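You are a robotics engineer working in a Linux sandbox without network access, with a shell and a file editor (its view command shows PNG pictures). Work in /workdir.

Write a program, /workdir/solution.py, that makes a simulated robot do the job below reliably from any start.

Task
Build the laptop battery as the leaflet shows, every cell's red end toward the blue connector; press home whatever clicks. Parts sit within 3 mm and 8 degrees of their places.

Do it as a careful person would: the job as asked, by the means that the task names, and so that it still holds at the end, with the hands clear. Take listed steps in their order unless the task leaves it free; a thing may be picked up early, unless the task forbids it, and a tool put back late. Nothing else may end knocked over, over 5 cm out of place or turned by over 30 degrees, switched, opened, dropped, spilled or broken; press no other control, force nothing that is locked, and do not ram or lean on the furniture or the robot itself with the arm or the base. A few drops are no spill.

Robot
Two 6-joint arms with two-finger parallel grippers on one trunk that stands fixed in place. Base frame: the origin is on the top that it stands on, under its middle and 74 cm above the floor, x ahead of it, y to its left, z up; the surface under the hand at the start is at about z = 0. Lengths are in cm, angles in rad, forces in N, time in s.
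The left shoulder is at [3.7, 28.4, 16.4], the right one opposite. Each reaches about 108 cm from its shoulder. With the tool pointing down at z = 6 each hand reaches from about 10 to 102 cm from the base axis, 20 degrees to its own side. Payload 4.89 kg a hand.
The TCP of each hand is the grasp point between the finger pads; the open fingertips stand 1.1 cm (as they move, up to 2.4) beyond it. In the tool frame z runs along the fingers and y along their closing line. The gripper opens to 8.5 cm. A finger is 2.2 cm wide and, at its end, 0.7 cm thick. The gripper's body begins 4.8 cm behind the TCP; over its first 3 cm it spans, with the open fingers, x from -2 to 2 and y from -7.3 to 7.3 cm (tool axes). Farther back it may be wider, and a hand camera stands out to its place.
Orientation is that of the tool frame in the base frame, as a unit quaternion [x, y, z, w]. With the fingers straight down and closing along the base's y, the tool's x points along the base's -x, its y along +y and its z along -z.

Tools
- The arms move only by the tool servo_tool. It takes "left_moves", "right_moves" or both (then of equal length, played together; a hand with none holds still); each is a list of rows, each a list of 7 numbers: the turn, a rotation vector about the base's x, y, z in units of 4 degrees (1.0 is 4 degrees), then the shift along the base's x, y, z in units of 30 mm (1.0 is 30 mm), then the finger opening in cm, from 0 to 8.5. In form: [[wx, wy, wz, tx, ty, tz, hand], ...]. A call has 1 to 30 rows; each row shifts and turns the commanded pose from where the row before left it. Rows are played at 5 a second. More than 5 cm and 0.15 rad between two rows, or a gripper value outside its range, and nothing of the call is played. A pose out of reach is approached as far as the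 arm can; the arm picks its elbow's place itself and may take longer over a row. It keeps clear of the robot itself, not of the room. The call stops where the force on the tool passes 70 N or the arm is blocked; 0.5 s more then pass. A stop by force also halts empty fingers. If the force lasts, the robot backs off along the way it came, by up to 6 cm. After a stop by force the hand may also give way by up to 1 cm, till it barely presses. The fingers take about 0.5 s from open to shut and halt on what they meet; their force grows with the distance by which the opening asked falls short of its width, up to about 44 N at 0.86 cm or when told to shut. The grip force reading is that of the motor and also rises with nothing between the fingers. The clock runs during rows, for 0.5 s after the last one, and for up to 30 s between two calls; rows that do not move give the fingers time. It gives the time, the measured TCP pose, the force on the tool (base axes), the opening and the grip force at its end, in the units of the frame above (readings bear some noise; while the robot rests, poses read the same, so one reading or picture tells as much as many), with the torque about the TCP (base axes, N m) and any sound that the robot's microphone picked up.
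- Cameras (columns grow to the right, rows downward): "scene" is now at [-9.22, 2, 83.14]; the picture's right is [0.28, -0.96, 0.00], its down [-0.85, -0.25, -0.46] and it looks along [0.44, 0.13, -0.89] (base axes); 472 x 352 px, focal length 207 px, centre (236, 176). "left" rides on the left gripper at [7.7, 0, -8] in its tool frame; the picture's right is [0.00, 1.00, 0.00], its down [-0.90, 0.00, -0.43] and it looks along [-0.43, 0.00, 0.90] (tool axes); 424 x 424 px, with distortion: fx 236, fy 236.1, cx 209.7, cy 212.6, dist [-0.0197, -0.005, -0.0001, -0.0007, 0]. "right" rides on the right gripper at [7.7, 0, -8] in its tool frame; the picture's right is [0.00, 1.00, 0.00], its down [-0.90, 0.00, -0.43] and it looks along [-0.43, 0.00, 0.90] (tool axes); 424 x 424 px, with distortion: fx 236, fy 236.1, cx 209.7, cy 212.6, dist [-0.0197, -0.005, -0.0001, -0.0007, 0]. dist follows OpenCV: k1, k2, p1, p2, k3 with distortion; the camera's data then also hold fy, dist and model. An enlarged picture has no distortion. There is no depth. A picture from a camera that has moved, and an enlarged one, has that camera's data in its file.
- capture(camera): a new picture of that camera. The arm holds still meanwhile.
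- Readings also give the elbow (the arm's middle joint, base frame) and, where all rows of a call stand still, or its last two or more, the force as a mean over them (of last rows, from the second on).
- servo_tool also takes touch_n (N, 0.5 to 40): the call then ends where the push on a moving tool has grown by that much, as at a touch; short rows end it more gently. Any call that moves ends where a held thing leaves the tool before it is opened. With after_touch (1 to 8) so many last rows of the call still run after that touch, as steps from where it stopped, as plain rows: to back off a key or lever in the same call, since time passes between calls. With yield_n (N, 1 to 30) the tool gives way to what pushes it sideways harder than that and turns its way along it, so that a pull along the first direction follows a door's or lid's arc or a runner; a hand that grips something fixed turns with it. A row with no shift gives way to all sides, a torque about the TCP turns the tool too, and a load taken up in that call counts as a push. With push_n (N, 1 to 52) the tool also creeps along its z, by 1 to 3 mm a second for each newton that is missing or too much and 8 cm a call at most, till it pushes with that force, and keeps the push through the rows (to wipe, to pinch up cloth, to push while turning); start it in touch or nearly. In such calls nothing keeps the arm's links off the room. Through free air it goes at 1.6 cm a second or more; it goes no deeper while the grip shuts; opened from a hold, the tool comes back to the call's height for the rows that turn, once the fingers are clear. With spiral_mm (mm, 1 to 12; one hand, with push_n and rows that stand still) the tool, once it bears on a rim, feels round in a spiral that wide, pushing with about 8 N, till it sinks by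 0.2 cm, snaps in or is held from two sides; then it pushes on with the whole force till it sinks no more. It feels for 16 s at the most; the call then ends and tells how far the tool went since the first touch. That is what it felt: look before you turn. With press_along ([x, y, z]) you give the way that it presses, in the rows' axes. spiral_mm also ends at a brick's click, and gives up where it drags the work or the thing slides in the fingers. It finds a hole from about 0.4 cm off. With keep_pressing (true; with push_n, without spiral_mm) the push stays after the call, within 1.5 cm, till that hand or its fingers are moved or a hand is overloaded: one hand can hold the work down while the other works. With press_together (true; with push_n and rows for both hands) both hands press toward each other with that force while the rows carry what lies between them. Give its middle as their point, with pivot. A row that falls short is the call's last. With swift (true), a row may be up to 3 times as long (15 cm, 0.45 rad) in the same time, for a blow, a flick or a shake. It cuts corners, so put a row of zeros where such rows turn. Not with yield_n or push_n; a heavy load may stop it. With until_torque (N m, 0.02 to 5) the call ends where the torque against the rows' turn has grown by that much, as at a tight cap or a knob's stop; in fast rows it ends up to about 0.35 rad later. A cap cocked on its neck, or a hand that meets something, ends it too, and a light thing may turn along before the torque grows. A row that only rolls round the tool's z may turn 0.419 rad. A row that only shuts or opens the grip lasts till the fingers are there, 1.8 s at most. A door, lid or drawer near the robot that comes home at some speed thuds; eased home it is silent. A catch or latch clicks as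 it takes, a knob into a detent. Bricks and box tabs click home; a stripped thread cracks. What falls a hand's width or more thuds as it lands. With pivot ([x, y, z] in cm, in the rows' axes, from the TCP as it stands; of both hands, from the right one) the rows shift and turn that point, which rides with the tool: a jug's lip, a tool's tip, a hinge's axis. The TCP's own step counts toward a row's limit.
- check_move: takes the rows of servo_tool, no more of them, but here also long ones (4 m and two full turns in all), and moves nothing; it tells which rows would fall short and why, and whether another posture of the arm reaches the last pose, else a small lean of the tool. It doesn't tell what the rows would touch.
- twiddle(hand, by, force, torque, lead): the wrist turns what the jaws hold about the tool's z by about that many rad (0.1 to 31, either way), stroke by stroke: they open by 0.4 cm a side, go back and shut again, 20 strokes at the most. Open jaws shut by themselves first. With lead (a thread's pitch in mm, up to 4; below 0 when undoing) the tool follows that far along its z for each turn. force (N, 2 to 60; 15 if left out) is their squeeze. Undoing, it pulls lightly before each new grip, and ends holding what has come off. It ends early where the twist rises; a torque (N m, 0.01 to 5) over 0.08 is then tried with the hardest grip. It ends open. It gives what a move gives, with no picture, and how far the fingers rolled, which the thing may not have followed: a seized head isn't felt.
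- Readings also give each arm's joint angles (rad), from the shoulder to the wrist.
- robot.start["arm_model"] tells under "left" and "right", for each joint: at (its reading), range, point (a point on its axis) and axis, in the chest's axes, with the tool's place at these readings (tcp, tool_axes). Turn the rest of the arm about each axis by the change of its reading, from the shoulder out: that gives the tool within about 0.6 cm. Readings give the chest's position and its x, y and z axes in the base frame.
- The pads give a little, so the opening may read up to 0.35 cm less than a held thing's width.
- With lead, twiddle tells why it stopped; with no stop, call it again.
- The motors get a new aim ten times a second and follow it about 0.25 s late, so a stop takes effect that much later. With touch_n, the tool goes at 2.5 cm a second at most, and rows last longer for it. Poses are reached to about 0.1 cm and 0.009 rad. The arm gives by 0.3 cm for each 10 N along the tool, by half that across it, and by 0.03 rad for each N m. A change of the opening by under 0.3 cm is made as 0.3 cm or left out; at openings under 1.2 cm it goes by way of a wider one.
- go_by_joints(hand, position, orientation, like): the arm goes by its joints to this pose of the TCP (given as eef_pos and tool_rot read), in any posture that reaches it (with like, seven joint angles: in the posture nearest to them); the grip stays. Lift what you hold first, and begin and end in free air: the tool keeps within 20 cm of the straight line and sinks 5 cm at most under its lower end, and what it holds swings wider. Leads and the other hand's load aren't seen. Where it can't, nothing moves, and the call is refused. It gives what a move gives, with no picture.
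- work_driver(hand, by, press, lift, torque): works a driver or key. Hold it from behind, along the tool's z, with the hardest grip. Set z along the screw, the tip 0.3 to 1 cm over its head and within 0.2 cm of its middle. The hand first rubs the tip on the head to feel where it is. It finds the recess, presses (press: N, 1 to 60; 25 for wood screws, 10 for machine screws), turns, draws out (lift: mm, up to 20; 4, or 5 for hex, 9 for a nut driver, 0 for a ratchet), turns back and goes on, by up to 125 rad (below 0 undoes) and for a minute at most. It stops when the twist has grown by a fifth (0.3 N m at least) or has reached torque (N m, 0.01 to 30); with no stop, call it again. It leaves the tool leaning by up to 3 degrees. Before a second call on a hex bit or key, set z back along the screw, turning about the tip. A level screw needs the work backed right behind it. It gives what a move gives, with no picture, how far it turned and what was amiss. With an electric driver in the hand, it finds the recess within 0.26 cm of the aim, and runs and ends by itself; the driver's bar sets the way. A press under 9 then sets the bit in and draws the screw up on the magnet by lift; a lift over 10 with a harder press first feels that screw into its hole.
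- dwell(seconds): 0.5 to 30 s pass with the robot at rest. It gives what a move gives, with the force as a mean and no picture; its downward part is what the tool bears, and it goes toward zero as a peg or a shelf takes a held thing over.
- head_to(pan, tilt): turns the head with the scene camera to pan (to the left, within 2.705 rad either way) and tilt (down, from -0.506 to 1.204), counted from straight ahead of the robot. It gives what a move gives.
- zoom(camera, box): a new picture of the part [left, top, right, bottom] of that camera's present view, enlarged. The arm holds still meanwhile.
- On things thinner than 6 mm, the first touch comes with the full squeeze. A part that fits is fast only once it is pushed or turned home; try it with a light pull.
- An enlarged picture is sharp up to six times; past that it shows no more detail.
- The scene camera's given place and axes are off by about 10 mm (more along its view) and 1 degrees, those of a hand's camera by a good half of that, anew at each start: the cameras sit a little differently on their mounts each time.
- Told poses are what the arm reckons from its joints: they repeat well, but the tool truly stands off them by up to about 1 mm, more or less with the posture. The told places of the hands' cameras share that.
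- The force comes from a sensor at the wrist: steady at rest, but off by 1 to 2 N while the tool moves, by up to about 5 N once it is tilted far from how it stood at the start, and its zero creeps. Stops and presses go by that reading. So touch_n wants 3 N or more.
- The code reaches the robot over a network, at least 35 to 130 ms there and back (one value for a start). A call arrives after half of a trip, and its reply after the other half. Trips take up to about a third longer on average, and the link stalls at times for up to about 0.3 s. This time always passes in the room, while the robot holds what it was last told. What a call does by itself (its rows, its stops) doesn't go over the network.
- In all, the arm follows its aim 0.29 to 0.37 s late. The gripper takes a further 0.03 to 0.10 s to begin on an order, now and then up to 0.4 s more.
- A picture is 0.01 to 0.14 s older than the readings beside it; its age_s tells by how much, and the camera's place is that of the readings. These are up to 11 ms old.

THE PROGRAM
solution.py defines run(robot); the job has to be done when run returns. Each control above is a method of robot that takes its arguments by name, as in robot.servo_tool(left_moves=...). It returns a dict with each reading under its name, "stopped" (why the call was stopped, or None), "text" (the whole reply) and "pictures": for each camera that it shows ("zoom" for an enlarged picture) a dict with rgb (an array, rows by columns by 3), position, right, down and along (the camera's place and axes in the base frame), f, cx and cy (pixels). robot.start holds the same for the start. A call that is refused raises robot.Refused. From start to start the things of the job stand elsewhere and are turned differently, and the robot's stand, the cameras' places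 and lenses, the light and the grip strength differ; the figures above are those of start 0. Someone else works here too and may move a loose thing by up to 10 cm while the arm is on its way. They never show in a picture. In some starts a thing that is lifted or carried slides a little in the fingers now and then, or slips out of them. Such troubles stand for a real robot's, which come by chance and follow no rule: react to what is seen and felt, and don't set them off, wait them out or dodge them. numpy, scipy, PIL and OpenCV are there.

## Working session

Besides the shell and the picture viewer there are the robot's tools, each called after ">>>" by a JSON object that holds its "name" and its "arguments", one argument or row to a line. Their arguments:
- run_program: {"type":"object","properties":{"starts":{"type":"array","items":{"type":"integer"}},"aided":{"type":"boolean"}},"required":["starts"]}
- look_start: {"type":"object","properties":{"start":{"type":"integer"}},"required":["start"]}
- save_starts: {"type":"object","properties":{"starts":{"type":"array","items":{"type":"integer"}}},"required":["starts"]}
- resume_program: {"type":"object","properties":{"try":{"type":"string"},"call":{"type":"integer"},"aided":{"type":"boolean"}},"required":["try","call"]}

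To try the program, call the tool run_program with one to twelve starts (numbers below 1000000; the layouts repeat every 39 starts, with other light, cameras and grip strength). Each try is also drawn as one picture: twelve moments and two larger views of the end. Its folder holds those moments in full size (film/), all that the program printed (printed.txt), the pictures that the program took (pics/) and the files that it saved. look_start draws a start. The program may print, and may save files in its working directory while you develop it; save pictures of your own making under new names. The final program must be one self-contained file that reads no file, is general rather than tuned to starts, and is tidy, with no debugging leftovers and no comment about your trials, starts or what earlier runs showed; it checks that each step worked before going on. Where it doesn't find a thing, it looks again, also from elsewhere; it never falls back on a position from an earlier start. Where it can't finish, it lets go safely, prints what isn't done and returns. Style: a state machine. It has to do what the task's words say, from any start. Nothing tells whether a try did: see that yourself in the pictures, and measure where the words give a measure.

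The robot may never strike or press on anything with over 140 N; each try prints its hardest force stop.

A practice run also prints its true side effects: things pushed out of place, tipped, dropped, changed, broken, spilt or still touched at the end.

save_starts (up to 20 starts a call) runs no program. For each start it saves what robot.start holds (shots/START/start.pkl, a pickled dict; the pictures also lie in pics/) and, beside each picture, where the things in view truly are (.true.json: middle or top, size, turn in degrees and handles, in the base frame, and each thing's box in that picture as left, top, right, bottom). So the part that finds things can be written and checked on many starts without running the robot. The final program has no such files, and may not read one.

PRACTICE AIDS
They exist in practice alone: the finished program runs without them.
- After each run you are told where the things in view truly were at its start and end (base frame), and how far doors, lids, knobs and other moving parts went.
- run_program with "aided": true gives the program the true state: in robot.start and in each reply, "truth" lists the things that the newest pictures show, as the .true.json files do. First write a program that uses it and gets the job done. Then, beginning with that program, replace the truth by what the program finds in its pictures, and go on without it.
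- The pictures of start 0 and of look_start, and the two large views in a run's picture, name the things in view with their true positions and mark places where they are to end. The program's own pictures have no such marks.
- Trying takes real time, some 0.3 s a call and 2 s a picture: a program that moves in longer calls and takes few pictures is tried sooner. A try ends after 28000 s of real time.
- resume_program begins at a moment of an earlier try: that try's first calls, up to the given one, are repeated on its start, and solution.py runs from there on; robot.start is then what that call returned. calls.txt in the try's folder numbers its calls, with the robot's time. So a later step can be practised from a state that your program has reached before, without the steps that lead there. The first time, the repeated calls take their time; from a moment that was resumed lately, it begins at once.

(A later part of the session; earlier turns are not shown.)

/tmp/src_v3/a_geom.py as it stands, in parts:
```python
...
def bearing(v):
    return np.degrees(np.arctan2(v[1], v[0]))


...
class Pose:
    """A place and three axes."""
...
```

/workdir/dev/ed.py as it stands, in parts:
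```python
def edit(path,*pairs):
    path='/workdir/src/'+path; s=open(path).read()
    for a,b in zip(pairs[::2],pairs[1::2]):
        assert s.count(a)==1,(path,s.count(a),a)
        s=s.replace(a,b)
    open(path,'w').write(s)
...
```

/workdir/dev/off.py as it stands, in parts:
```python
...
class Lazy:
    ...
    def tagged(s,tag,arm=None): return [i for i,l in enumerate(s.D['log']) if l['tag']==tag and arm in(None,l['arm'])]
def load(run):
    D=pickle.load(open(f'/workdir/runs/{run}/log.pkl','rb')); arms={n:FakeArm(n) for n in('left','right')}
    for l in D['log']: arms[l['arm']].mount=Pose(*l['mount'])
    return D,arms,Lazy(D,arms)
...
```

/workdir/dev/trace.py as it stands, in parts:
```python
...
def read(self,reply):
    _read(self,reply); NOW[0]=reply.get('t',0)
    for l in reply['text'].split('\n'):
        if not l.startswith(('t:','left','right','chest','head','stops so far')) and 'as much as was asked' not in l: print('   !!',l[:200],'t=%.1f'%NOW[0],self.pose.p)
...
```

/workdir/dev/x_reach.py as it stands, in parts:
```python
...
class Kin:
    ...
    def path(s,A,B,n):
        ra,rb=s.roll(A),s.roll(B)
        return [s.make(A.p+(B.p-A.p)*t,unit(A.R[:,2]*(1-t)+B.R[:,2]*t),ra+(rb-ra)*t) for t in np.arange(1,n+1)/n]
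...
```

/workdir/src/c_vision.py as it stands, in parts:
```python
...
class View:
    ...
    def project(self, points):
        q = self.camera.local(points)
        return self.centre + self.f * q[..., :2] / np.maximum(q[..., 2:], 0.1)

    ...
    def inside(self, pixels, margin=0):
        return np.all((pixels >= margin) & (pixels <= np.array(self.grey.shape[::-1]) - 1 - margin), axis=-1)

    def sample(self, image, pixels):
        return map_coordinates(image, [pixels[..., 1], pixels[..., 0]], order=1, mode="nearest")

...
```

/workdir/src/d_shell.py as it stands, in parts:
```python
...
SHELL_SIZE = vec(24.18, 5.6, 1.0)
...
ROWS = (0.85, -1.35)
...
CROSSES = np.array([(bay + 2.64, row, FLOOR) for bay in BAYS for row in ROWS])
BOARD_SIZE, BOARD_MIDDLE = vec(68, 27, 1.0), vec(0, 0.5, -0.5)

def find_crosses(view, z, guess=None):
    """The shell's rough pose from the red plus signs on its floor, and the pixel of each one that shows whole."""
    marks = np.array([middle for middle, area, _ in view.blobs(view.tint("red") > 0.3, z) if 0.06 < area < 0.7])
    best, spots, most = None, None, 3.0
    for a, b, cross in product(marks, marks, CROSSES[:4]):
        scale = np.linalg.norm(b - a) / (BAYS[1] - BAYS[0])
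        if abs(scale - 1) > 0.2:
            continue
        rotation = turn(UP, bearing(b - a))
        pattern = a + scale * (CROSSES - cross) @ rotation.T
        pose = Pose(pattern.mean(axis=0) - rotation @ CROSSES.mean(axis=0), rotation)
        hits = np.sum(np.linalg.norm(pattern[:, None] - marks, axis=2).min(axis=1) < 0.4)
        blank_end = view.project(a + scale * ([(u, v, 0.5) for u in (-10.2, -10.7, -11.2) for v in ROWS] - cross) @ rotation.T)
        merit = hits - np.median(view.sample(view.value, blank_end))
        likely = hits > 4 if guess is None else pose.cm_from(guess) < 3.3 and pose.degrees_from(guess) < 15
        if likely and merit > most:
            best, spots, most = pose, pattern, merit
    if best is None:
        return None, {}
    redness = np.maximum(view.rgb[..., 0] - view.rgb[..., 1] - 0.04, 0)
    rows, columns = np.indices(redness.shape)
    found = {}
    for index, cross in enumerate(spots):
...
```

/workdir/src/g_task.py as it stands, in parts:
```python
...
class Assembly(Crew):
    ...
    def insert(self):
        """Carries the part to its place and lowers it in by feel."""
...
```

```bash
cd /workdir && sed -n 381,760p src/g_task.py
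```

```text
            else:
                bench.board = bench.shell = shell
            arm.calibrated = True
        return "take_stock"

    def take_stock(self):
        """Finds the leaflet, which the arms must not touch, and the loose parts."""
        bench, arm = self.bench, self.right
        self.make_way(arm, bench.shell.p)
        views = []
        for u in (-8, 7):
            self.go(arm, Pose(bench.board((u, 1, 27)), turn(UP, bearing(bench.board.R[:, 1])) @ turn(Y, -8) @ DOWN))
            views.append(arm.snap())
            bench.take_in(arm.snap(bench.board((23, -3, 1)), 19))
        leaflet = find_leaflet(*views, leaflet_pose(bench.board((2, 17, -1)), bearing(bench.board.R[:, 0])))
        if leaflet is not None:
            bench.leaflet, bench.leaflet_width = leaflet, LEAFLET_SIZE[0] + 1
        self.to_post(arm)
        for arm, u in product((self.right, self.left), (10, 37)):
            bench.take_in(arm.snap(bench.board((-arm.side * u, 3, 0)), 44))
        return "choose"

    def search(self):
        """Looks round where a part was lost, then all over the bench from several places, till none of its kind is missing."""
        bench, kind = self.bench, self.place.kind
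        for view in self.searching_views():
            bench.take_in(view)
            if bench.wanted(kind) <= 0:
                return "choose"
        if bench.rejected:
            bench.rejected = []
            return "choose"
        print("A %s is nowhere to be found." % kind.name)
        return "leave"

    def searching_views(self):
        bench, (lost, self.lost) = self.bench, (self.lost, None)
        if lost is not None:
            arm = self.left if lost[1] - bench.board.p[1] > 13 else self.right
            self.make_way(arm, lost)
            for zenith, azimuth in ((8, 180), (30, 240), (30, 120)):
                if self.look(arm, lost, 30, zenith, azimuth):
                    yield arm.snap(lost, 28)
        for (x, height), u in product(((31, 30), (22, 24), (42, 36)), (0, 18, -18, 36, -36)):
            arm, below = self.left if u < 0 else self.right, vec(x, bench.board.p[1] - u, 0)
            self.make_way(arm, below)
            stops = arm.route(Pose(below + height * UP, turn(Y, 8) @ DOWN), self.solids(arm))
            if stops:
                arm.move(*stops, opening=OPEN)
                for ahead, aside in product((-10, 12), (-10, 10)):
                    yield arm.snap(below + (ahead, aside, 0), 28)

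    # getting hold of a part

    def choose(self):
        """Takes the leaflet's next open place and a part for it."""
        bench = self.bench
        place = self.place = next((place for place in bench.places if not place.filled), None)
        if place is None:
            return "leave"
        if place.upright:
            return "inspect"
        if place.tries == 0:
            place.snaps_before = self.left.snaps + self.right.snaps
        place.tries += 1
        if place.tries > self.TRIES:
            print("The %s could not be put in." % place)
            return "leave"
        if bench.wanted(place.kind) > 0:
            return "search"
        self.part = min((part for part in bench.parts if part.kind is place.kind),
                        key=lambda part: (part.failures, not bench.over_shell(part.pose.p, 3), part.pose.cm_from(bench.shell)))
        return "examine"

    def examine(self):
        """Measures the part from close by, and chooses the hand and the grip."""
        bench, part, kind = self.bench, self.part, self.part.kind
        on_left = part.pose.p[1] - bench.board.p[1] > (-14 if kind is CELL else 14)
        for self.arm in self.arms if on_left else self.arms[::-1]:
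            if np.linalg.norm((part.pose.p - self.arm.base)[:2]) > 92:
                continue
            if not (kind is COVER and bench.over_shell(part.pose.p, 4)):
                self.sight_shell(self.arm)
            self.make_way(self.arm, part.pose.p)
            views = self.look_closely()
            if not views:
                continue
            pose, support = kind.recognise(part, views, bench)
            if support < (0.36 if bench.over_shell(pose.p) else 0.45):
                print("The %s is not where it was expected." % kind.name)
                bench.strike_off(part)
                self.lost = part.pose.p
                return "choose"
            bench.update(part, self.find_mark(pose, views) if isinstance(kind, Block) else pose)
            for neighbour in bench.neighbours(part):
                if neighbour.kind in (CELL, COVER):
                    pose, support = neighbour.kind.measure(neighbour.pose, views)
                    neighbour.pose = pose if support > 0.5 else neighbour.pose
            place, seat = bench.place_of(part)
            if place and not part.pressed and kind is self.place.kind:
                place.snaps_before = self.place.snaps_before
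                self.place, part.pose = place, seat
                return "press"
            fitting = kind is self.place.kind and bench.sighted
            self.grip = self.plan_grip(kind.grips(part.pose, self.place) if fitting else kind.moving_grips(part.pose), part, part.failures)
            if self.grip:
                return "pick"
        return "clear_way"

    def clear_way(self):
        """No grip has room: takes another part first, or moves a neighbour away, or drags this one into the open."""
        part = self.part
        part.failures += 1
        if part.failures == 1 or part.kind is not self.place.kind:
            return "choose"
        neighbours = [other for other in self.bench.neighbours(part) if other.kind not in (PLATE, CIRCUIT)]
        if neighbours and part.failures % 2 == 0:
            self.part = min(neighbours, key=lambda other: (other.failures, other.pose.cm_from(part.pose)))
            return "examine"
        return "drag" if part.proven else "choose"

    def drag(self):
        """Draws the part along under the shut fingertips: into its seat if it is nearly there, else into the open."""
        bench, part, kind = self.bench, self.part, self.part.kind
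        self.arm = arm = self.left if part.pose.p[1] - bench.board.p[1] > 14 else self.right
        self.make_way(arm, part.pose.p)
        things = self.things(arm, part) + self.bases
        walls = things + ([] if bench.over_board(part.pose.p) else bench.floor()[1:])
        body, seat = part.pose(kind.points), bench.place_of(part)[1]
        way = max((3 * turn(UP, degrees) @ X for degrees in range(0, 360, 20)),
                  key=lambda way: sum(min(wall.distance(body + share * way).min() for wall in walls) for share in (0.1, 0.3, 1)))
        way = way if seat is None else (seat.p - part.pose.p) * (1, 1, 0)
        top = part.pose.p + UP * kind.boundary(part.pose.R[2])
        options = [shut_tips(top, turn(UP, degrees) @ X) for degrees in range(0, 360, 15)]
        options = [(min(0.4, *(arm.clearance(tips.raised(0.1).shifted(share * way), 0, walls) for share in (0, 0.5, 1))), tips) for tips in options]
        for room, tips in sorted(options, key=lambda option: abs(arm.roll(option[1])) / 600 - option[0]):
            stops = room > 0.03 and arm.route(tips.raised(2.5), self.solids(arm), 0, then=[tips, tips.shifted(way)])
            if stops:
                arm.move(*stops, opening=0)
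                self.height_under(tips)
                bench.sighted = bench.sighted and not bench.over_shell(top, 5)
                part.pose, part.proven, part.pressed = part.pose.shifted(way / 2), False, False
                arm.play(arm.sweep(arm.aim, arm.aim.shifted(way), step=0.25), push_n=4)
                arm.aim = arm.pose
                arm.move(arm.aim.raised(HOVER), step=1.0)
                break
        return "choose"

    def pick(self):
        """Takes the part, from where it lies or from the other hand."""
        arm, part, grip = self.arm, self.part, self.grip
        giver = self.other(arm)
        arm.move(*grip.stops, opening=grip.opening)
        self.aim_again(grip)
        part.failures += 1
        self.take(grip)
        part.failures -= 1
        part.pressed, arm.grip = False, grip
        if giver.grip:
            opening, giver.grip = giver.grip.opening, None
            giver.set_fingers(opening)
            giver.move(giver.aim.shifted(-2 * giver.aim.R[:, 2]), step=0.5)
            giver.move(giver.aim.shifted(-6 * giver.aim.R[:, 2]), step=1.5)
            self.to_post(giver)
        else:
            self.bench.sighted = self.bench.sighted and not self.bench.over_shell(part.pose.p, 1)
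            if arm.feel(arm.aim.raised(1.2), 18, step=0.3):
                self.let_go(arm, grip.opening)
                raise Trouble("the %s is caught" % part.kind.name)
            arm.move(arm.aim.raised(1.8), step=1.0)
        return {"fit": "insert", "pass": "hand_over"}.get(grip.purpose, "set_aside")

    def hand_over(self):
        """Holds a slab that lay flat out to the other hand, which is to take it by its top."""
        giver, taker, bench, part, kind = self.arm, self.other(self.arm), self.bench, self.part, self.part.kind
        toward = giver.side * bench.board.R[:, 0]
        approach = turn(np.cross(toward, UP), 52) @ -UP
        solids, options = self.solids(giver) + self.bases, []
        for (u, v), sign in product(Bench.CLEARINGS, (1, -1)):
            tool = Pose((0, 0, 0), axes(sign * bench.board.R[:, 1], approach))
            tool = tool.shifted(bench.board((u, v, 4.6)) - tool(giver.grip.held.p))
            takes = [grip.tool for grip in kind.fitting_grips(top_up(tool @ giver.grip.held), self.place)]
            if giver.clearance(tool, giver.width, solids, giver.load) > 1 and any(taker.clearance(t, 6, solids) > 1.5 for t in takes):
                options.append((tool.cm_from(giver.aim) / 15 + abs(giver.roll(tool)) / 90 + abs(u - 14) / 10, tool))
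        options.sort(key=lambda option: option[0])
        stops = next(filter(None, (self.low_route(giver, tool) for _, tool in options[2 * part.failures:] or options)), None)
        part.failures += 1
        if stops is None:
            raise Trouble("no room to hand the %s over" % kind.name)
        giver.move(*stops, step=2.5)
        part.pose = top_up(giver.part_pose)
        self.to_post(taker)
        self.arm, views = taker, []
        for swing in (-25, 25) if kind is PLATE else ():
            if self.look(taker, part.pose.p, 19, 60, bearing(toward) + swing, 30, views):
                views.append(taker.snap(part.pose.p, kind.field))
        pose, support = fit(kind, part.pose, views, vec(0.3, 0.2, 0.3, 6, 5, 2), giver.pose.R, 0.5)
        part.pose = pose if support > 0.3 else part.pose
        self.grip = self.plan_grip(kind.fitting_grips(part.pose, self.place), part)
        if self.grip is None:
            raise Trouble("the other hand cannot take the %s" % kind.name)
        part.failures -= 1
        return "pick"

    def set_aside(self):
        """Puts the part down on a clear stretch of the board, rolled over if the grip is for that."""
        arm, bench, kind, grip = self.arm, self.bench, self.part.kind, self.arm.grip
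        along = max(np.eye(3), key=lambda axis: (abs(axis @ grip.landing) < 0.75) * (axis @ kind.size))
        resting, floor, things = axes(along, -grip.landing).T, bench.floor(), self.things(arm) + self.bases
        options = []
        for (u, v), yaw in product(Bench.CLEARINGS, range(0, 360, 45)):
            pose = bench.board @ Pose((u, v, kind.extent(grip.landing)), turn(UP, yaw) @ resting)
            if arm.side * (pose.p[1] - bench.board.p[1]) > -14 and all(map(bench.over_board, pose(corners(kind.size + 1)))):
                room = min(solid.distance(pose(kind.points)).min() for solid in things)
                askew = abs(np.sin(np.radians(yaw)))
                cost = pose.cm_from(arm.pose) / 25 + abs(arm.roll(grip.tool_at(pose))) / 90 + 2 * askew - min(room, 4)
                if room > 0.8:
                    options.append((cost, grip.tool_at(pose)))
        options.sort(key=lambda option: option[0])
        self.part.failures += 1
        for _, tool in options[3 * (self.part.failures - 1):][:60]:
            if arm.clearance(tool, grip.opening, things) > 0.6 and arm.clearance(tool.raised(0.3), grip.width, floor) > 0.1:
                stops = self.low_route(arm, tool.raised(3), then=[tool])
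                if stops:
                    arm.move(*stops, step=2.5)
                    self.put_down(arm, 3.4)
                    self.part.failures = 0
                    return "examine" if kind is self.place.kind and grip.purpose == "roll" else "choose"
        self.put_down(arm, arm.part_pose.p[2] - bench.ground(arm.part_pose.p))
        raise Trouble("no room to put the %s aside" % kind.name)

    # putting it in

    def insert(self):
        """Carries the part to its place and lowers it in by feel."""
        arm, bench, part, kind = self.arm, self.bench, self.part, self.part.kind
        for _ in range(2):
            self.sight_shell(arm)
            seat = (self.seat_for(arm.grip) or [None])[0]
            stops = seat and self.low_route(arm, arm.grip.tool_at(seat).raised(kind.entry + 1.2), kind.size[0] < 10)
            if not stops:
                raise Trouble("no way to the place of the %s" % kind.name)
            arm.move(*stops, step=2.5)
            self.check_hold()
            bench.sighted = False
            if self.feel_in(seat):
                part.pose = seat
                self.let_go(arm, arm.grip.width + kind.release)
                return "press"
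            arm.move(arm.aim.raised(2), step=1.0)
            if kind is COVER:
                break
        part.failures += 1
        raise Trouble("the %s does not go in" % kind.name)

    def press(self):
        """Feels with shut fingers how high the part stands, and presses it home where it is made to snap or sits tight."""
        arm, part, kind = self.arm, self.part, self.part.kind
        across = part.pose.R @ np.cross(kind.closing, UP)
        self.heights = []
        for x in kind.press_points:
            top = part.pose((x, 0, kind.size[2] / 2))
            tips = min((shut_tips(top, sign * across) for sign in (1, -1)), key=lambda tips: abs(arm.roll(tips) - arm.roll(arm.aim) / 2))
            self.go(arm, tips.raised(2.5), 0)
            self.bench.sighted = False
            height = self.height_under(tips)
            force = 52 if kind.snaps and not self.snapped else 20 if height > 0.12 else 0
            if force and -0.4 < height < kind.caught + 0.25:
                arm.push(force, tips.p[2] - 0.4)
                arm.move(tips.raised(height + 0.7), step=0.5)
                height = self.height_under(tips)
            self.heights.append(height)
            arm.move(tips.raised(2.5), step=1.0)
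        part.pressed = True
        return "check"

    def check(self):
        """Judges whether the part is home: by its snap, by how high it stands, and by sight where it has play."""
        arm, bench, place, part, kind = self.arm, self.bench, self.place, self.part, self.part.kind
        home = all(abs(height) < 0.28 for height in self.heights)
        if kind.snaps:
            home = self.snapped
        elif home and kind.play is not None:
            twin = bench.shell.inverse() @ part.pose
            self.sight_shell(arm)
            seat = bench.shell @ twin
            if not self.look(arm, seat.p, 19, 3, bearing(-bench.board.R[:, 1]), 60):
                raise Trouble("no view of the %s" % kind.name)
            part.pose, support = fit(kind, seat, [arm.snap(seat.p, kind.field)], vec(0.3, 0.2, 0.01, 0.5, 0.5, 3), seat.R, 0.5)
            home = support > 0.6 and np.all(np.abs(seat.local(part.pose.p)[:2]) < kind.play) and part.pose.degrees_from(seat) < 6
        if home:
            place.filled = True
            bench.parts.remove(part)
        else:
            print("The %s is not home." % kind.name)
            part.proven = False
        return "choose"

    def inspect(self):
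        """Looks along a contact plate in the shell to see whether it has come to lean, or has left its slot."""
        self.arm = arm = self.right
        bench, plate = self.bench, self.place.upright[0]
        self.sight_shell(arm)
        self.make_way(arm, bench.shell.p)
        seat = bench.seats(plate)[0]
        if plate.corrections < 5 and self.look(arm, seat((0, -1.3, 0.5)), 17, 45, bearing(-bench.shell.R[:, 1]), 0):
            pose, support = STANDING_PLATE.measure(seat, [arm.snap(seat((0, -1.0, 0.6)), 5.5)])
            if support < 0.5:
                plate.filled, plate.corrections = False, plate.corrections + 3
                bench.parts.append(Part(PLATE, seat))
                return "choose"
            if angle_between(pose.R[:, 2], UP) > 4.5:
                self.grip = self.plan_grip(PLATE.fitting_grips(pose, plate), plate)
                if self.grip:
                    plate.corrections += 1
                    return "straighten"
        self.place.upright.pop(0)
        return "choose"

    def straighten(self):
        """Takes the leaning plate by its ends and sets it upright in its slot."""
        arm, bench, grip = self.arm, self.bench, self.grip
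        seat = bench.seats(self.place.upright[0])[0]
        arm.move(*grip.stops, opening=grip.opening)
        bench.sighted = False
        self.take(grip)
        held = arm.pose @ grip.held
        goal = grip.tool_at(Pose(held.p + seat.R[:, 0] * -seat.local(held.p)[0], seat.R)).raised(0.04)
        arm.play(arm.sweep(arm.aim, goal, step=0.1, swing=2) + [goal] * 2, touch_n=12)
        self.let_go(arm, grip.width + PLATE.release)
        return "choose"

    # trouble and the end

    def recover(self):
        """Backs the hands off and sees what they still hold, so that the job can be taken up again from what is seen."""
        for arm in sorted(self.arms, key=lambda arm: arm.grip is not None):
            if not arm.is_at(arm.aim, 0.2, 1):
                arm.play(arm.sweep(arm.aim, arm.pose, step=1.0))
            if arm.grip:
                arm.set_fingers(0)
                if not arm.has(arm.grip):
                    self.note_fall(arm.part_pose)
                    arm.grip = None
            if arm.station is None and arm.pose.p[2] < TRAVEL_HEIGHT + 3:
                if arm.grip is None:
                    arm.set_fingers(max(arm.opening, arm.width + 0.6))
                outward = square_to(arm.aim.p - arm.base, UP) * max(0, 2.5 - arm.elbow_room(arm.aim))
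                arm.feel(backed_off(arm.aim, 2.5).shifted(outward), 20, step=0.4)
        if self.bench is None:
            return "survey"
        holder = next((arm for arm in self.arms if arm.grip), None)
        if holder:
            self.to_post(self.other(holder))
            self.arm = holder
            return "set_aside"
        return "choose" if self.place else "calibrate"

    def leave(self):
        """Puts down what is still held and takes both hands clear of the work."""
        if self.bench is not None:
            for arm in sorted(self.arms, key=lambda arm: (arm.grip is None, arm.station == "overhead")):
                if arm.grip:
                    self.put_down(arm, arm.part_pose.p[2] - self.bench.ground(arm.part_pose.p))
                self.to_post(arm)
        return "end"


def run(robot):
    Assembly(robot).run()
```

```bash
cd /workdir && ls dev runs | head -150 && cat dev/ed.py dev/off.py dev/trace.py dev/log.py dev/x_drop.py dev/x_goon.py dev/v.py; df -h /workdir | tail -1
```

```text
dev:
base.py
base2.py
calib0.py
calib1.py
dims.py
e1.py
e10.py
e11.py
e2.py
e3.py
e4.py
e5.py
e6.py
e7.py
e8.py
e9.py
ed.py
lint.py
log.py
meas.py
off.py
recal.py
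sheet.py
trace.py
v.py
x_diag.py
x_drop.py
x_goon.py
x_reach.py
x_settle.py
x_survey.py

runs:
002_start1
003_start0
004_start0
005_start0
006_start1
006_start2
006_start3
007_start0
008_start0
009_start0
010_start0
011_start0
012_start0
013_start0
014_start0
015_start0
016_start0
016_start12
016_start17
016_start4
017_start0
017_start12
017_start17
017_start4
018_start0
018_start12
018_start17
018_start5
019_start0
019_start12
019_start17
019_start5
020_start0
020_start5
021_start0
021_start12
021_start17
021_start3
021_start7
021_start9
022_start9
023_start12
024_start3
024_start41
024_start43
024_start9
def edit(path,*pairs):
    path='/workdir/src/'+path; s=open(path).read()
    for a,b in zip(pairs[::2],pairs[1::2]):
        assert s.count(a)==1,(path,s.count(a),a)
        s=s.replace(a,b)
    open(path,'w').write(s)
def between(path,a,b,new):
    path='/workdir/src/'+path; s=open(path).read()
    assert s.count(a)==1,(path,s.count(a),a)
    i=s.index(a); j=s.index(b,i); open(path,'w').write(s[:i]+new+s[j:])
"""offline helpers: load logs as Views"""
import sys,pickle,glob
sys.path.insert(0,'/workdir/dev')
from sheet import sheet
for f in sorted(glob.glob('/workdir/src/*.py')): exec(compile(open(f).read(),f,'exec'))
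np.set_printoptions(precision=2,suppress=True,linewidth=220)
class FakeArm:
    def __init__(s,name): s.name=name; s.mount=Pose((0,0,0)); s.white=None; s.offset=np.zeros(3)
class Lazy:
    def __init__(s,D,arms): s.D,s.arms,s.c=D,arms,{}
    def __len__(s): return len(s.D['log'])
    def __getitem__(s,i):
        if isinstance(i,slice): return [s[j] for j in range(*i.indices(len(s)))]
        if i not in s.c:
            if len(s.c)>60: s.c.pop(next(iter(s.c)))
            l=s.D['log'][i]; a=s.arms[l['arm']]; a.pose=Pose(*l['tool']); a.width=l['width']; a.white=l['white']; a.offset=l.get('offset',np.zeros(3))
            v=View(l['pic'],a); v.tool=a.pose; v.tag=l['tag']; v.truth=l['truth']; v.target=l['target']; v.raw=l['pic']['rgb']; v.index=i; s.c[i]=v
        return s.c[i]
    def tagged(s,tag,arm=None): return [i for i,l in enumerate(s.D['log']) if l['tag']==tag and arm in(None,l['arm'])]
def load(run):
    D=pickle.load(open(f'/workdir/runs/{run}/log.pkl','rb')); arms={n:FakeArm(n) for n in('left','right')}
    for l in D['log']: arms[l['arm']].mount=Pose(*l['mount'])
    return D,arms,Lazy(D,arms)
def draw(v,kind=None,pose=None,img=None,col=(0,255,255)):
    if img is None: img=np.ascontiguousarray(v.raw[:,:,::-1])
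    if kind is not None:
        for pts,t,s in kind.outlines(v,pose):
            h=cv2.convexHull((v.project(pose(pts))*16).astype(np.int32)); cv2.polylines(img,[h],True,col,1,cv2.LINE_AA,4)
    return img
def show(ims,cols=4,scale=0.8,names=None,gamma=1): sheet([i[::-1,::-1] for i in ims],cols,scale,names=names,gamma=gamma)
import traceback, copy, sys, os
STATES='survey calibrate take_stock search choose examine clear_way drag pick hand_over set_aside insert press check inspect straighten recover leave'.split()
LIMIT=[3000]; ASM=[None]; CALLS=[0]; T0=time.time()
KEY={'cell':'green battery','upper shell':'upper battery','lower shell':'lower battery'}
def _near(kind,p):
    T=[t for t in TRUTH[0] if KEY.get(kind.name,kind.name) in t['name']]
    return min(T,key=lambda t:np.linalg.norm(np.array(t['centre'])-p)) if T else None
def _truth(kind,p):
    t=_near(kind,p)
    return 'T%s y%d t%d'%(t['centre'],t.get('yaw'),t.get('tilt')) if t else ''
FITS=[]; DEPTH=[0]
_fit=fit
def fit(kind,start,views,spread,frame=np.eye(3),reach=0.5):
    pose,s=_fit(kind,start,views,spread,frame,reach)
    FITS.append(dict(state=TAG[0],kind=kind.name,start=(start.p,start.R),views=[v.index for v in views],spread=spread,frame=frame,reach=reach,pose=(pose.p,pose.R),support=s))
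    if not DEPTH[0]:
        d=frame.T@(pose.p-start.p); w=np.degrees(frame.T@rotvec(pose.R@start.R.T))
        print('   #%d %s v%s sup %.2f %s y%.1f t%.1f d%s w%s %s'%(len(FITS)-1,kind.name[-9:],[v.index for v in views],s,pose.p,bearing(pose.R[:,0]),angle_between(pose.R[:,2],UP),d,w.round(1),_truth(kind,pose.p)))
    return pose,s
def _quiet(cls,name,show):
    f=cls.__dict__[name]
    def g(self,*a,**k):
        DEPTH[0]+=1
        try: r=f(self,*a,**k)
        finally: DEPTH[0]-=1
        if not DEPTH[0]: show(self,r,a)
        return r
    setattr(cls,name,g)
def _showfit(word):
    return lambda s,r,a:print('   %s %s v%s #%d sup %.2f %s y%.1f t%.1f R2%s %s'%(word,s.name[-9:],[v.index for v in a[1]],len(FITS)-1,r[1],r[0].p,bearing(r[0].R[:,0]),angle_between(r[0].R[:,2],UP),r[0].R[2],_truth(s,r[0].p)))
_quiet(Kind,'recognise',_showfit('recognise'))
_quiet(StandingPlate,'measure',_showfit('standing'))
_quiet(Bench,'take_in',lambda s,r,a:print('   take_in v%d'%a[0].index,{k.name[-5:]:s.wanted(k) for k in LOOSE_KINDS if s.wanted(k)}))
_feel=Arm.feel
def feel(self,goal,*a,**k):
    r=_feel(self,goal,*a,**k); asm=ASM[0]
    gap=' in shell %s'%(asm.bench.shell@asm.place.seat).local(self.part_pose.p) if TAG[0]=='insert' and self.grip else ''
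    if r or TAG[0]!='pick': print('   feel',a,'touch' if r else 'free','left',self.pose.p-goal.p,'F',self.force,'w',self.width,gap)
    return r
Arm.feel=feel
_mv=Arm.move
def mv(self,*stops,**k):
    try: return _mv(self,*stops,**k)
    except Trouble as t:
        if 'fell short' in str(t): print('   SHORT goal',stops[-1].p,stops[-1].R[:,2],'pose',self.pose.p,'deg %.1f'%self.pose.degrees_from(stops[-1]),'elbow %.1f roll %d'%(self.elbow_room(self.pose),self.roll(self.pose)),'F',self.force)
        raise
Arm.move=mv
_push=Arm.push
def push(self,*a):
    z=self.pose.p[2]; n=self.snaps; _push(self,*a); print('   push snaps',self.snaps-n,'F',self.force,'dz %.2f'%(self.pose.p[2]-z))
Arm.push=push
_read=Arm.read
def read(self,reply):
    _read(self,reply); NOW[0]=reply.get('t',0)
    for l in reply['text'].split('\n'):
        if not l.startswith(('t:','left','right','chest','head','stops so far')) and 'as much as was asked' not in l: print('   !!',l[:200],'t=%.1f'%NOW[0],self.pose.p)
Arm.read=read
_mount=solve_mount
def solve_mount(arm,sightings,shell):
    r=_mount(arm,sightings,shell); print('   mount',arm.name,[len(c) for _,c in sightings],'rms %.3f'%r[1],r[0].p,'y%.2f'%bearing(r[0].R[:,0])); return r
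_ms=measure_shell
def measure_shell(views,shell):
    r=_ms(views,shell); T=[t for t in TRUTH[0] if 'lower battery' in t['name']]
    FITS.append(dict(state=TAG[0],kind='lower shell',start=(shell.p,shell.R),views=[v.index for v in views],pose=(r.p,r.R) if r else None))
    print('   shell v%d'%views[0].index,'%s y%.2f d%s'%(r.p,bearing(r.R[:,0]),shell.local(r.p)[:2]) if r else None,T[0]['centre'] if T else ''); return r
_plan=Crew.plan_grip
def plan_grip(self,*a):
    t=time.time(); g=_plan(self,*a)
    print('   plan',self.arm.name,'%s cost %.1f open %.2f roll %d z%s%s'%(g.purpose,g.cost,g.opening,self.arm.roll(g.tool),g.tool.R[:,2],' grounded'*bool(g.grounded)) if g else None,'%.1fs'%(time.time()-t)); return g
Crew.plan_grip=plan_grip
_hold=Crew.check_hold
def check_hold(self,*a):
    arm=self.arm; before=arm.part_pose; r=_hold(self,*a); t=_near(self.part.kind,before.p)
    if t: print('   HOLD %s truth-expected (tool axes) %s tilt %d; taken %s'%(self.part.kind.name[-9:],(np.array(t['centre'])-before.p)@arm.pose.R,t['tilt'],(arm.part_pose.p-before.p)@arm.pose.R))
    return r
Crew.check_hold=check_hold
_take=Crew.take
def take(self,grip):
    try: _take(self,grip)
    finally: print('   take w %.2f (%.2f)'%(self.arm.width,grip.width),'F',self.arm.force)
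Crew.take=take
LAST={}
def verdict(asm):
    sh=[t for t in TRUTH[0] if 'lower battery' in t['name']]
    if not sh: return
    S=flat_pose(np.array(sh[0]['centre'])*(1,1,0)+(0,0,1),sh[0]['yaw'])
    for i,pl in enumerate(asm.bench.places):
        t=_near(pl.kind,S(pl.seat.p))
        if t and np.linalg.norm(S.local(t['centre'])-pl.seat.p)<1.5:
            LAST[i]=(S.local(t['centre'])-pl.seat.p,wrap(t['yaw']-sh[0]['yaw'],360 if pl.kind.twins==(0,) else 180),t['tilt'])
_snap2=Arm.snap
def snap2(self,*a,**k):
    v=_snap2(self,*a,**k)
    if ASM[0].bench: verdict(ASM[0])
    return v
Arm.snap=snap2
def _state(name):
    f=getattr(Assembly,name)
    def g(self):
        TAG[0]=name
        if time.time()-T0>LIMIT[0]: raise KeyboardInterrupt
        if name not in('choose',): print('[%s] t=%.0f call=%d %s'%(name,NOW[0],CALLS[0],('%s %s'%(self.place.kind.name,self.place.seat.p[:2])) if self.place and name in('examine','search') else ''),flush=True)
        if name=='choose': checkpoint(self)
        try: r=f(self)
        except (Trouble,self.left.robot.Refused): raise
        except Exception:
            print('EXC '+traceback.format_exc()[-900:].replace('\n','\n   ')); raise
        if name=='take_stock':
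            print('   leaflet',self.bench.leaflet.p,self.bench.leaflet_width,'clutter',[c.pose.p for c in self.bench.clutter],'offset',self.right.offset)
            print('   '+'; '.join('%s %s %d'%(p.kind.name[-5:],p.pose.p.round(1),bearing(p.pose.R[:,0])) for p in self.bench.parts))
        if name=='press': print('   heights',np.array(self.heights),'snapped',self.snapped)
        return after(self,name,r)
    setattr(Assembly,name,g)
for n in STATES: _state(n)
def checkpoint(asm): pass
def after(asm,name,r): return r
START=int(os.getcwd().split('start')[-1]) if 'start' in os.getcwd() else -1
class Counted:
    def __init__(s,r): s._r=r
    def __getattr__(s,k):
        f=getattr(s._r,k)
        if k in('start','Refused'): return f
        def g(*a,**kw): CALLS[0]+=1; return f(*a,**kw)
        return g
def run(robot):
    out=open('trace.txt','w'); real=sys.stdout
    class Tee:
        def write(s,x): out.write(x); out.flush()
        def flush(s): pass
    sys.stdout=Tee()
    try:
        asm=ASM[0]=Assembly(Counted(robot)); asm.run()
    except BaseException: print(traceback.format_exc())
    bad=[]
    for i,(d,y,t) in sorted(LAST.items()):
        k=asm.bench.places[i].kind; print('   FINAL',i,k.name,d,y,t)
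        if np.linalg.norm(d)>0.25 or abs(y)>6 or (t>6 and k is not CELL): bad.append('%d:%s%s y%d t%d'%(i,k.name[-5:],d.round(1),y,t))
    sys.stdout=real; out.close()
    save(fits=FITS)
    L=open('trace.txt').read().split('\n')
    notes=[l[:70] for l in L if l and not l.startswith(('[','   '))]
    print('real %.0f s | %d seen, off: %s | %d notes:'%(time.time()-T0,len(LAST),bad,len(notes)),' | '.join(notes[-4:]))


# ======== dev logging
import pickle, time
np.set_printoptions(precision=2, suppress=True, linewidth=220)
LOG = []; TAG = ['']; TRUTH = [[]]; NOW = [0]
_snap = Arm.snap
def snap(self, target=None, field=None):
    robot = self.robot; orig = robot.zoom; got = {}
    class P:
        def __getattr__(s, k): return getattr(robot, k)
        def zoom(s, **kw): got['r'] = orig(**kw); return got['r']
    self.robot = P()
    try: v = _snap(self, target, field)
    finally: self.robot = robot
    r = got['r']; TRUTH[0] = r.get('truth', []); pic = dict(r['pictures']['zoom'])
    v.index = len(LOG)
    LOG.append(dict(tag=TAG[0], arm=self.name, pic=pic, tool=(self.pose.p, self.pose.R), width=self.width, truth=TRUTH[0], target=target, bias=self.bias, offset=self.offset,
                    mount=(self.mount.p, self.mount.R), white=self.white))
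    return v
Arm.snap = snap
def save(**kw): pickle.dump(dict(log=LOG, **kw), open('log.pkl', 'wb'))
# dev: let parts fall on the way to their places
RNG=np.random.default_rng(START+SEED if 'SEED' in globals() else START); DROPPED=set(); PROB={'contact plate':0.4,'cell':0.3,'thermal fuse':0.7,'connector':0.7,'protection board':0.7,'cell clamp':0.5,'upper shell':0.7}
_move=Arm.move
def dmove(self,*stops,opening=None,step=4.0):
    asm=ASM[0]
    if TAG[0]=='insert' and self.grip and step==2.5 and id(asm.place) not in DROPPED:
        DROPPED.add(id(asm.place))
        if RNG.random()<PROB[self.grip.kind.name]:
            poses=self.trail(self.aim,list(stops),step=step)
            back=int(RNG.choice([0,0,1,2,3,4]))
            n=max(1,len(poses)-back)
            if n>1: self.play(poses[:n-1])
            self.opening=min(8.5,self.grip.width+0.9)
            try: self.play([poses[n-1]]*3)
            except Trouble: pass
            print('DROP %s back %d at'%(self.grip.kind.name,back),asm.bench.shell.local(self.part_pose.p))
            raise Trouble('the part slipped out of the fingers')
    return _move(self,*stops,opening=opening,step=step)
Arm.move=dmove
LIMIT[0]=3600
# dev: skip a place that cannot be filled and go on
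def after(asm,name,r):
    if r=='leave' and name in('choose','search') and asm.place is not None:
        print('SKIPPED',asm.place); asm.place.filled=True; asm.place.seat=asm.place.seat.raised(-30)
        asm.bench.parts=[p for p in asm.bench.parts if p.kind is not asm.place.kind or p.failures<2]
        return 'choose'
    return r
Assembly.TRIES=7
exec(open('/workdir/dev/off.py').read())
ims=[];names=[];cache={}
args=sys.argv[1:]; scale=float(args.pop(0)); cols=int(args.pop(0))
for spec in args:
    run,idx=spec.split(':')
    if run not in cache: cache[run]=load(run)
    D,arms,V=cache[run]
    for i in idx.split(','):
        if i[0]=='#':
            f=D['fits'][int(i[1:])]; K={k.name:k for k in LOOSE_KINDS}[f['kind']]
            for j in f['views']: ims.append(draw(V[j],K,Pose(*f['pose']))); names.append('%s v%d'%(i,j))
        else: ims.append(draw(V[int(i)])); names.append(i); v=V[int(i)]; print(i,v.tag,v.tool.p,v.tool.R[:,2],v.target)
show(ims,cols=cols,scale=scale,names=names,gamma=0.7)
/dev/vda        252G  5.2G   77G   7% /
```

```bash
cd /workdir && cp -r src /tmp/src_v4 && cat > /tmp/e1.py <<'EOF'
import sys; sys.path.insert(0,'/workdir/dev')
from ed import *
edit('d_shell.py',
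'''BOARD_SIZE, BOARD_MIDDLE =''','''ROUND_ENDS = np.array([(end * u, row, 0.5) for end in (-1, 1) for u in (9.5, 10.5, 11.5, 13.3, 14.1, 15) for row in ROWS])
BOARD_SIZE, BOARD_MIDDLE =''',
'''    best, spots, most = None, None, 3.0
''','''    lightness = np.minimum(view.value / np.percentile(view.value, 85), 1) - 0.5
    best, spots, most = None, None, 3.5
''',
'''        blank_end = view.project(a + scale * ([(u, v, 0.5) for u in (-10.2, -10.7, -11.2) for v in ROWS] - cross) @ rotation.T)
        merit = hits - np.median(view.sample(view.value, blank_end))
''','''        ends = view.project(a + scale * (ROUND_ENDS - cross) @ rotation.T)
        beyond = np.sign(np.abs(ROUND_ENDS[:, 0]) - SHELL_SIZE[0] / 2)
        merit = hits + np.mean(view.sample(lightness, ends) * view.inside(ends) * beyond)
''',
'''    """The shell's rough pose from the red plus signs on its floor, and the pixel of each one that shows whole."""''',
'''    """The shell's rough pose from the red plus signs on its floor and its dark ends, and the pixel of each whole sign."""''')
EOF
python3 /tmp/e1.py && cat > /tmp/t1.py <<'EOF'
exec(open('/workdir/dev/off.py').read())
import os
for run in sorted(os.listdir('runs')):
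    if run<'016' or not os.path.exists(f'runs/{run}/log.pkl'): continue
    try: D,arms,V=load(run)
    except Exception as e: print(run,e); continue
    for a in arms.values(): a.mount=Pose((0,0,0))
    out=[]
    for i in V.tagged('survey'):
        v=V[i]
        if v.target is None: continue
        s,f=find_crosses(v,1.2)
        T=[t for t in v.truth if 'lower battery' in t['name']]
        out.append('%d:%s'%(i,None if s is None else (np.round(s.p-T[0]['centre'],1)[:2].tolist() if T else s.p.round(1),round(bearing(s.R[:,0])),len(f))))
    print(run,out)
    del D,V
EOF
python3 /tmp/t1.py
```

```text
016_start0 []
016_start12 []
016_start17 []
016_start4 []
017_start0 ['2:(array([30.2,  6.1,  1. ]), -91, 6)']
017_start12 ['2:(array([34.2, 10.7,  1. ]), -90, 6)']
017_start17 ['2:(array([30.3,  6.2,  1. ]), -90, 6)']
017_start4 ['2:(array([35.3,  9. ,  1. ]), -89, 6)']
018_start0 ['2:(array([30.2,  6.1,  1. ]), -91, 6)']
018_start12 ['2:(array([34.2, 10.7,  1. ]), -90, 6)']
018_start17 ['2:(array([30.3,  6.2,  1. ]), -89, 6)']
018_start5 ['2:(array([34.4,  9.9,  1. ]), -90, 6)']
019_start0 ['2:(array([30.2,  6. ,  1. ]), -91, 6)']
019_start12 ['2:(array([34.2, 10.7,  1. ]), -90, 6)']
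019_start17 ['2:(array([30.3,  6.2,  1. ]), -89, 6)']
019_start5 ['2:(array([34.4,  9.9,  1. ]), -90, 6)']
021_start0 ['2:(array([30.2,  6. ,  1. ]), -91, 6)']
021_start12 ['2:(array([34.2, 10.7,  1. ]), -90, 6)']
021_start17 ['2:(array([30.3,  6.2,  1. ]), -89, 6)']
021_start3 ['2:(array([35. , 10.9,  1. ]), -91, 6)']
021_start7 ['2:(array([35.6,  5.9,  1. ]), -90, 6)']
021_start9 ['2:(array([28.9,  6.7,  1. ]), -90, 6)']
024_start3 ['2:(array([35. , 10.9,  1. ]), -90, 6)']
024_start41 ['2:(array([29.8,  5.5,  1. ]), -89, 6)']
024_start43 ['2:(array([35.5, 11.2,  1. ]), -90, 6)']
024_start9 ['2:(array([28.9,  6.7,  1. ]), -90, 6)']
```

```bash
cd /workdir && grep -n "protection\|ion board" runs/024_start43/trace.txt | head -40; ls /tmp/*.py | head -50; python3 -c "
import json
d=json.load(open('start0/pics/000_scene.true.json')) if __import__('os').path.exists('start0/pics/000_scene.true.json') else None
print(d)" | head -c 600; ls shots | head -30
```

```text
356:[examine] t=1188 call=988 protection board [-0.89  2.31]
357:   recognise ion board v[183, 184] #405 sup 0.82 [26.91 10.47  1.89] y90.3 t3.7 R2[ 0.01 -0.06  1.  ] T[26.8, 10.5, 2.0] y-90 t0
360:   #406 ion board v[185] sup 0.78 [26.85 10.5   1.9 ] y90.0 t3.7 d[-0.06  0.02  0.  ] w[ 0.  -0.  -0.3] T[26.8, 10.5, 2.0] y-90 t0
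363:DROP protection board back 1 at [-0.82  2.25  5.2 ]
367:[examine] t=1212 call=1008 protection board [-0.89  2.31]
369:   recognise ion board v[188, 189] #414 sup 0.69 [35.68 10.73  3.22] y90.3 t89.4 R2[ 0.01 -1.    0.01] T[35.7, 10.8, 3.2] y-90 t90
372:   #415 ion board v[190] sup 0.61 [35.68 10.76  3.22] y90.1 t89.4 d[-0.    0.03  0.  ] w[ 0.  -0.  -0.2] T[35.7, 10.8, 3.2] y-90 t90
376:   #416 ion board v[] sup 0.00 [42.78 -7.    5.66] y-0.5 t37.3 d[0. 0. 0.] w[0. 0. 0.] T[35.7, 10.8, 3.2] y-90 t90
379:   #417 ion board v[191] sup 0.77 [42.74 -7.01  5.66] y0.2 t37.3 d[-0.04 -0.01 -0.  ] w[0.  0.  0.7] T[42.8, -7.0, 5.7] y180 t142
383:   #419 ion board v[194] sup 0.76 [37.09 11.28  5.08] y-90.2 t0.2 d[ 0.   -0.01  0.  ] w[-0.2  0.4  0.2] T[37.1, 11.3, 5.1] y90 t179
384:   #420 ion board v[194] sup 0.79 [37.09 11.28  5.18] y-90.1 t1.2 d[ 0.   -0.01 -0.1 ] w[-0.2  1.5  0.2] T[37.1, 11.3, 5.1] y90 t179
385:   HOLD ion board truth-expected (tool axes) [-0.03 -0.02 -0.04] tilt 179; taken [-0.05 -0.02 -0.03]
393:   #422 ion board v[197] sup 0.90 [37.12 11.36  2.2 ] y-89.9 t0.7 d[ 0.01  0.04 -0.  ] w[ 0.7  0.  -0.1] T[37.1, 11.4, 2.2] y90 t180
517:   FINAL 12 protection board [-0.01 -0.    0.05] 0.0 180
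/tmp/a.py
/tmp/b.py
/tmp/e.py
/tmp/e1.py
/tmp/sol_keep.py
/tmp/t.py
/tmp/t1.py
/tmp/t2.py
/tmp/t3.py
/tmp/t4.py
/tmp/t5.py
/tmp/t6.py
/tmp/t7.py
/tmp/t8.py
/tmp/v.py
None
0
1
10
11
12
13
14
15
16
17
18
19
2
3
4
5
6
7
8
9
```

```bash
cd /workdir && python3 dev/v.py 1.0 4 024_start43:183,184,188,189,191,194,197 && python3 - <<'EOF'
import json,glob
for s in (0,1,2,3,4,5,6,7):
    for f in sorted(glob.glob(f'/workdir/shots/{s}/pics/*.true.json')):
        d=json.load(open(f))
        L=d if isinstance(d,list) else d.get('things',d)
        for t in L:
            if 'protection' in str(t.get('name','')) : print(s,f[-22:],t); break
        else: continue
        break
EOF
```

```text
183 examine [32.55 10.78 12.98] [-0.  0. -1.] [26.83 10.89  2.  ]
184 examine [23.17 10.82  9.22] [-0.06 -0.   -1.  ] [26.83 10.89  2.  ]
188 examine [42.69 11.18 12.7 ] [-0. -0. -1.] [37.08 11.26  1.8 ]
189 examine [33.53 10.27  8.95] [-0.05 -0.02 -1.  ] [37.08 11.26  1.8 ]
191 pick [42.77 -3.2  10.86] [ 0.   -0.61 -0.8 ] [42.78 -7.    5.66]
194 insert [37.1  11.3   7.91] [ 0.   -0.01 -1.  ] [37.12 11.33  5.06]
197 check [43.27 11.35 12.79] [-0.06 -0.01 -1.  ] [37.08 11.37  2.2 ]
0 ics/000_left.true.json {'name': 'protection board', 'centre': [21.8, 5.5, 2.0], 'size': [12.0, 0.3, 1.9], 'yaw': -90.0, 'tilt': 0, 'foot_top_z': [1.0, 2.9]}
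3 ics/000_left.true.json {'name': 'protection board', 'centre': [26.8, 10.5, 2.0], 'size': [12.0, 0.3, 1.9], 'yaw': -90.0, 'tilt': 0, 'foot_top_z': [1.0, 2.9]}
7 ics/000_left.true.json {'name': 'protection board', 'centre': [26.8, 5.5, 2.0], 'size': [12.0, 0.3, 1.9], 'yaw': -90.0, 'tilt': 0, 'foot_top_z': [1.0, 2.9]}
```

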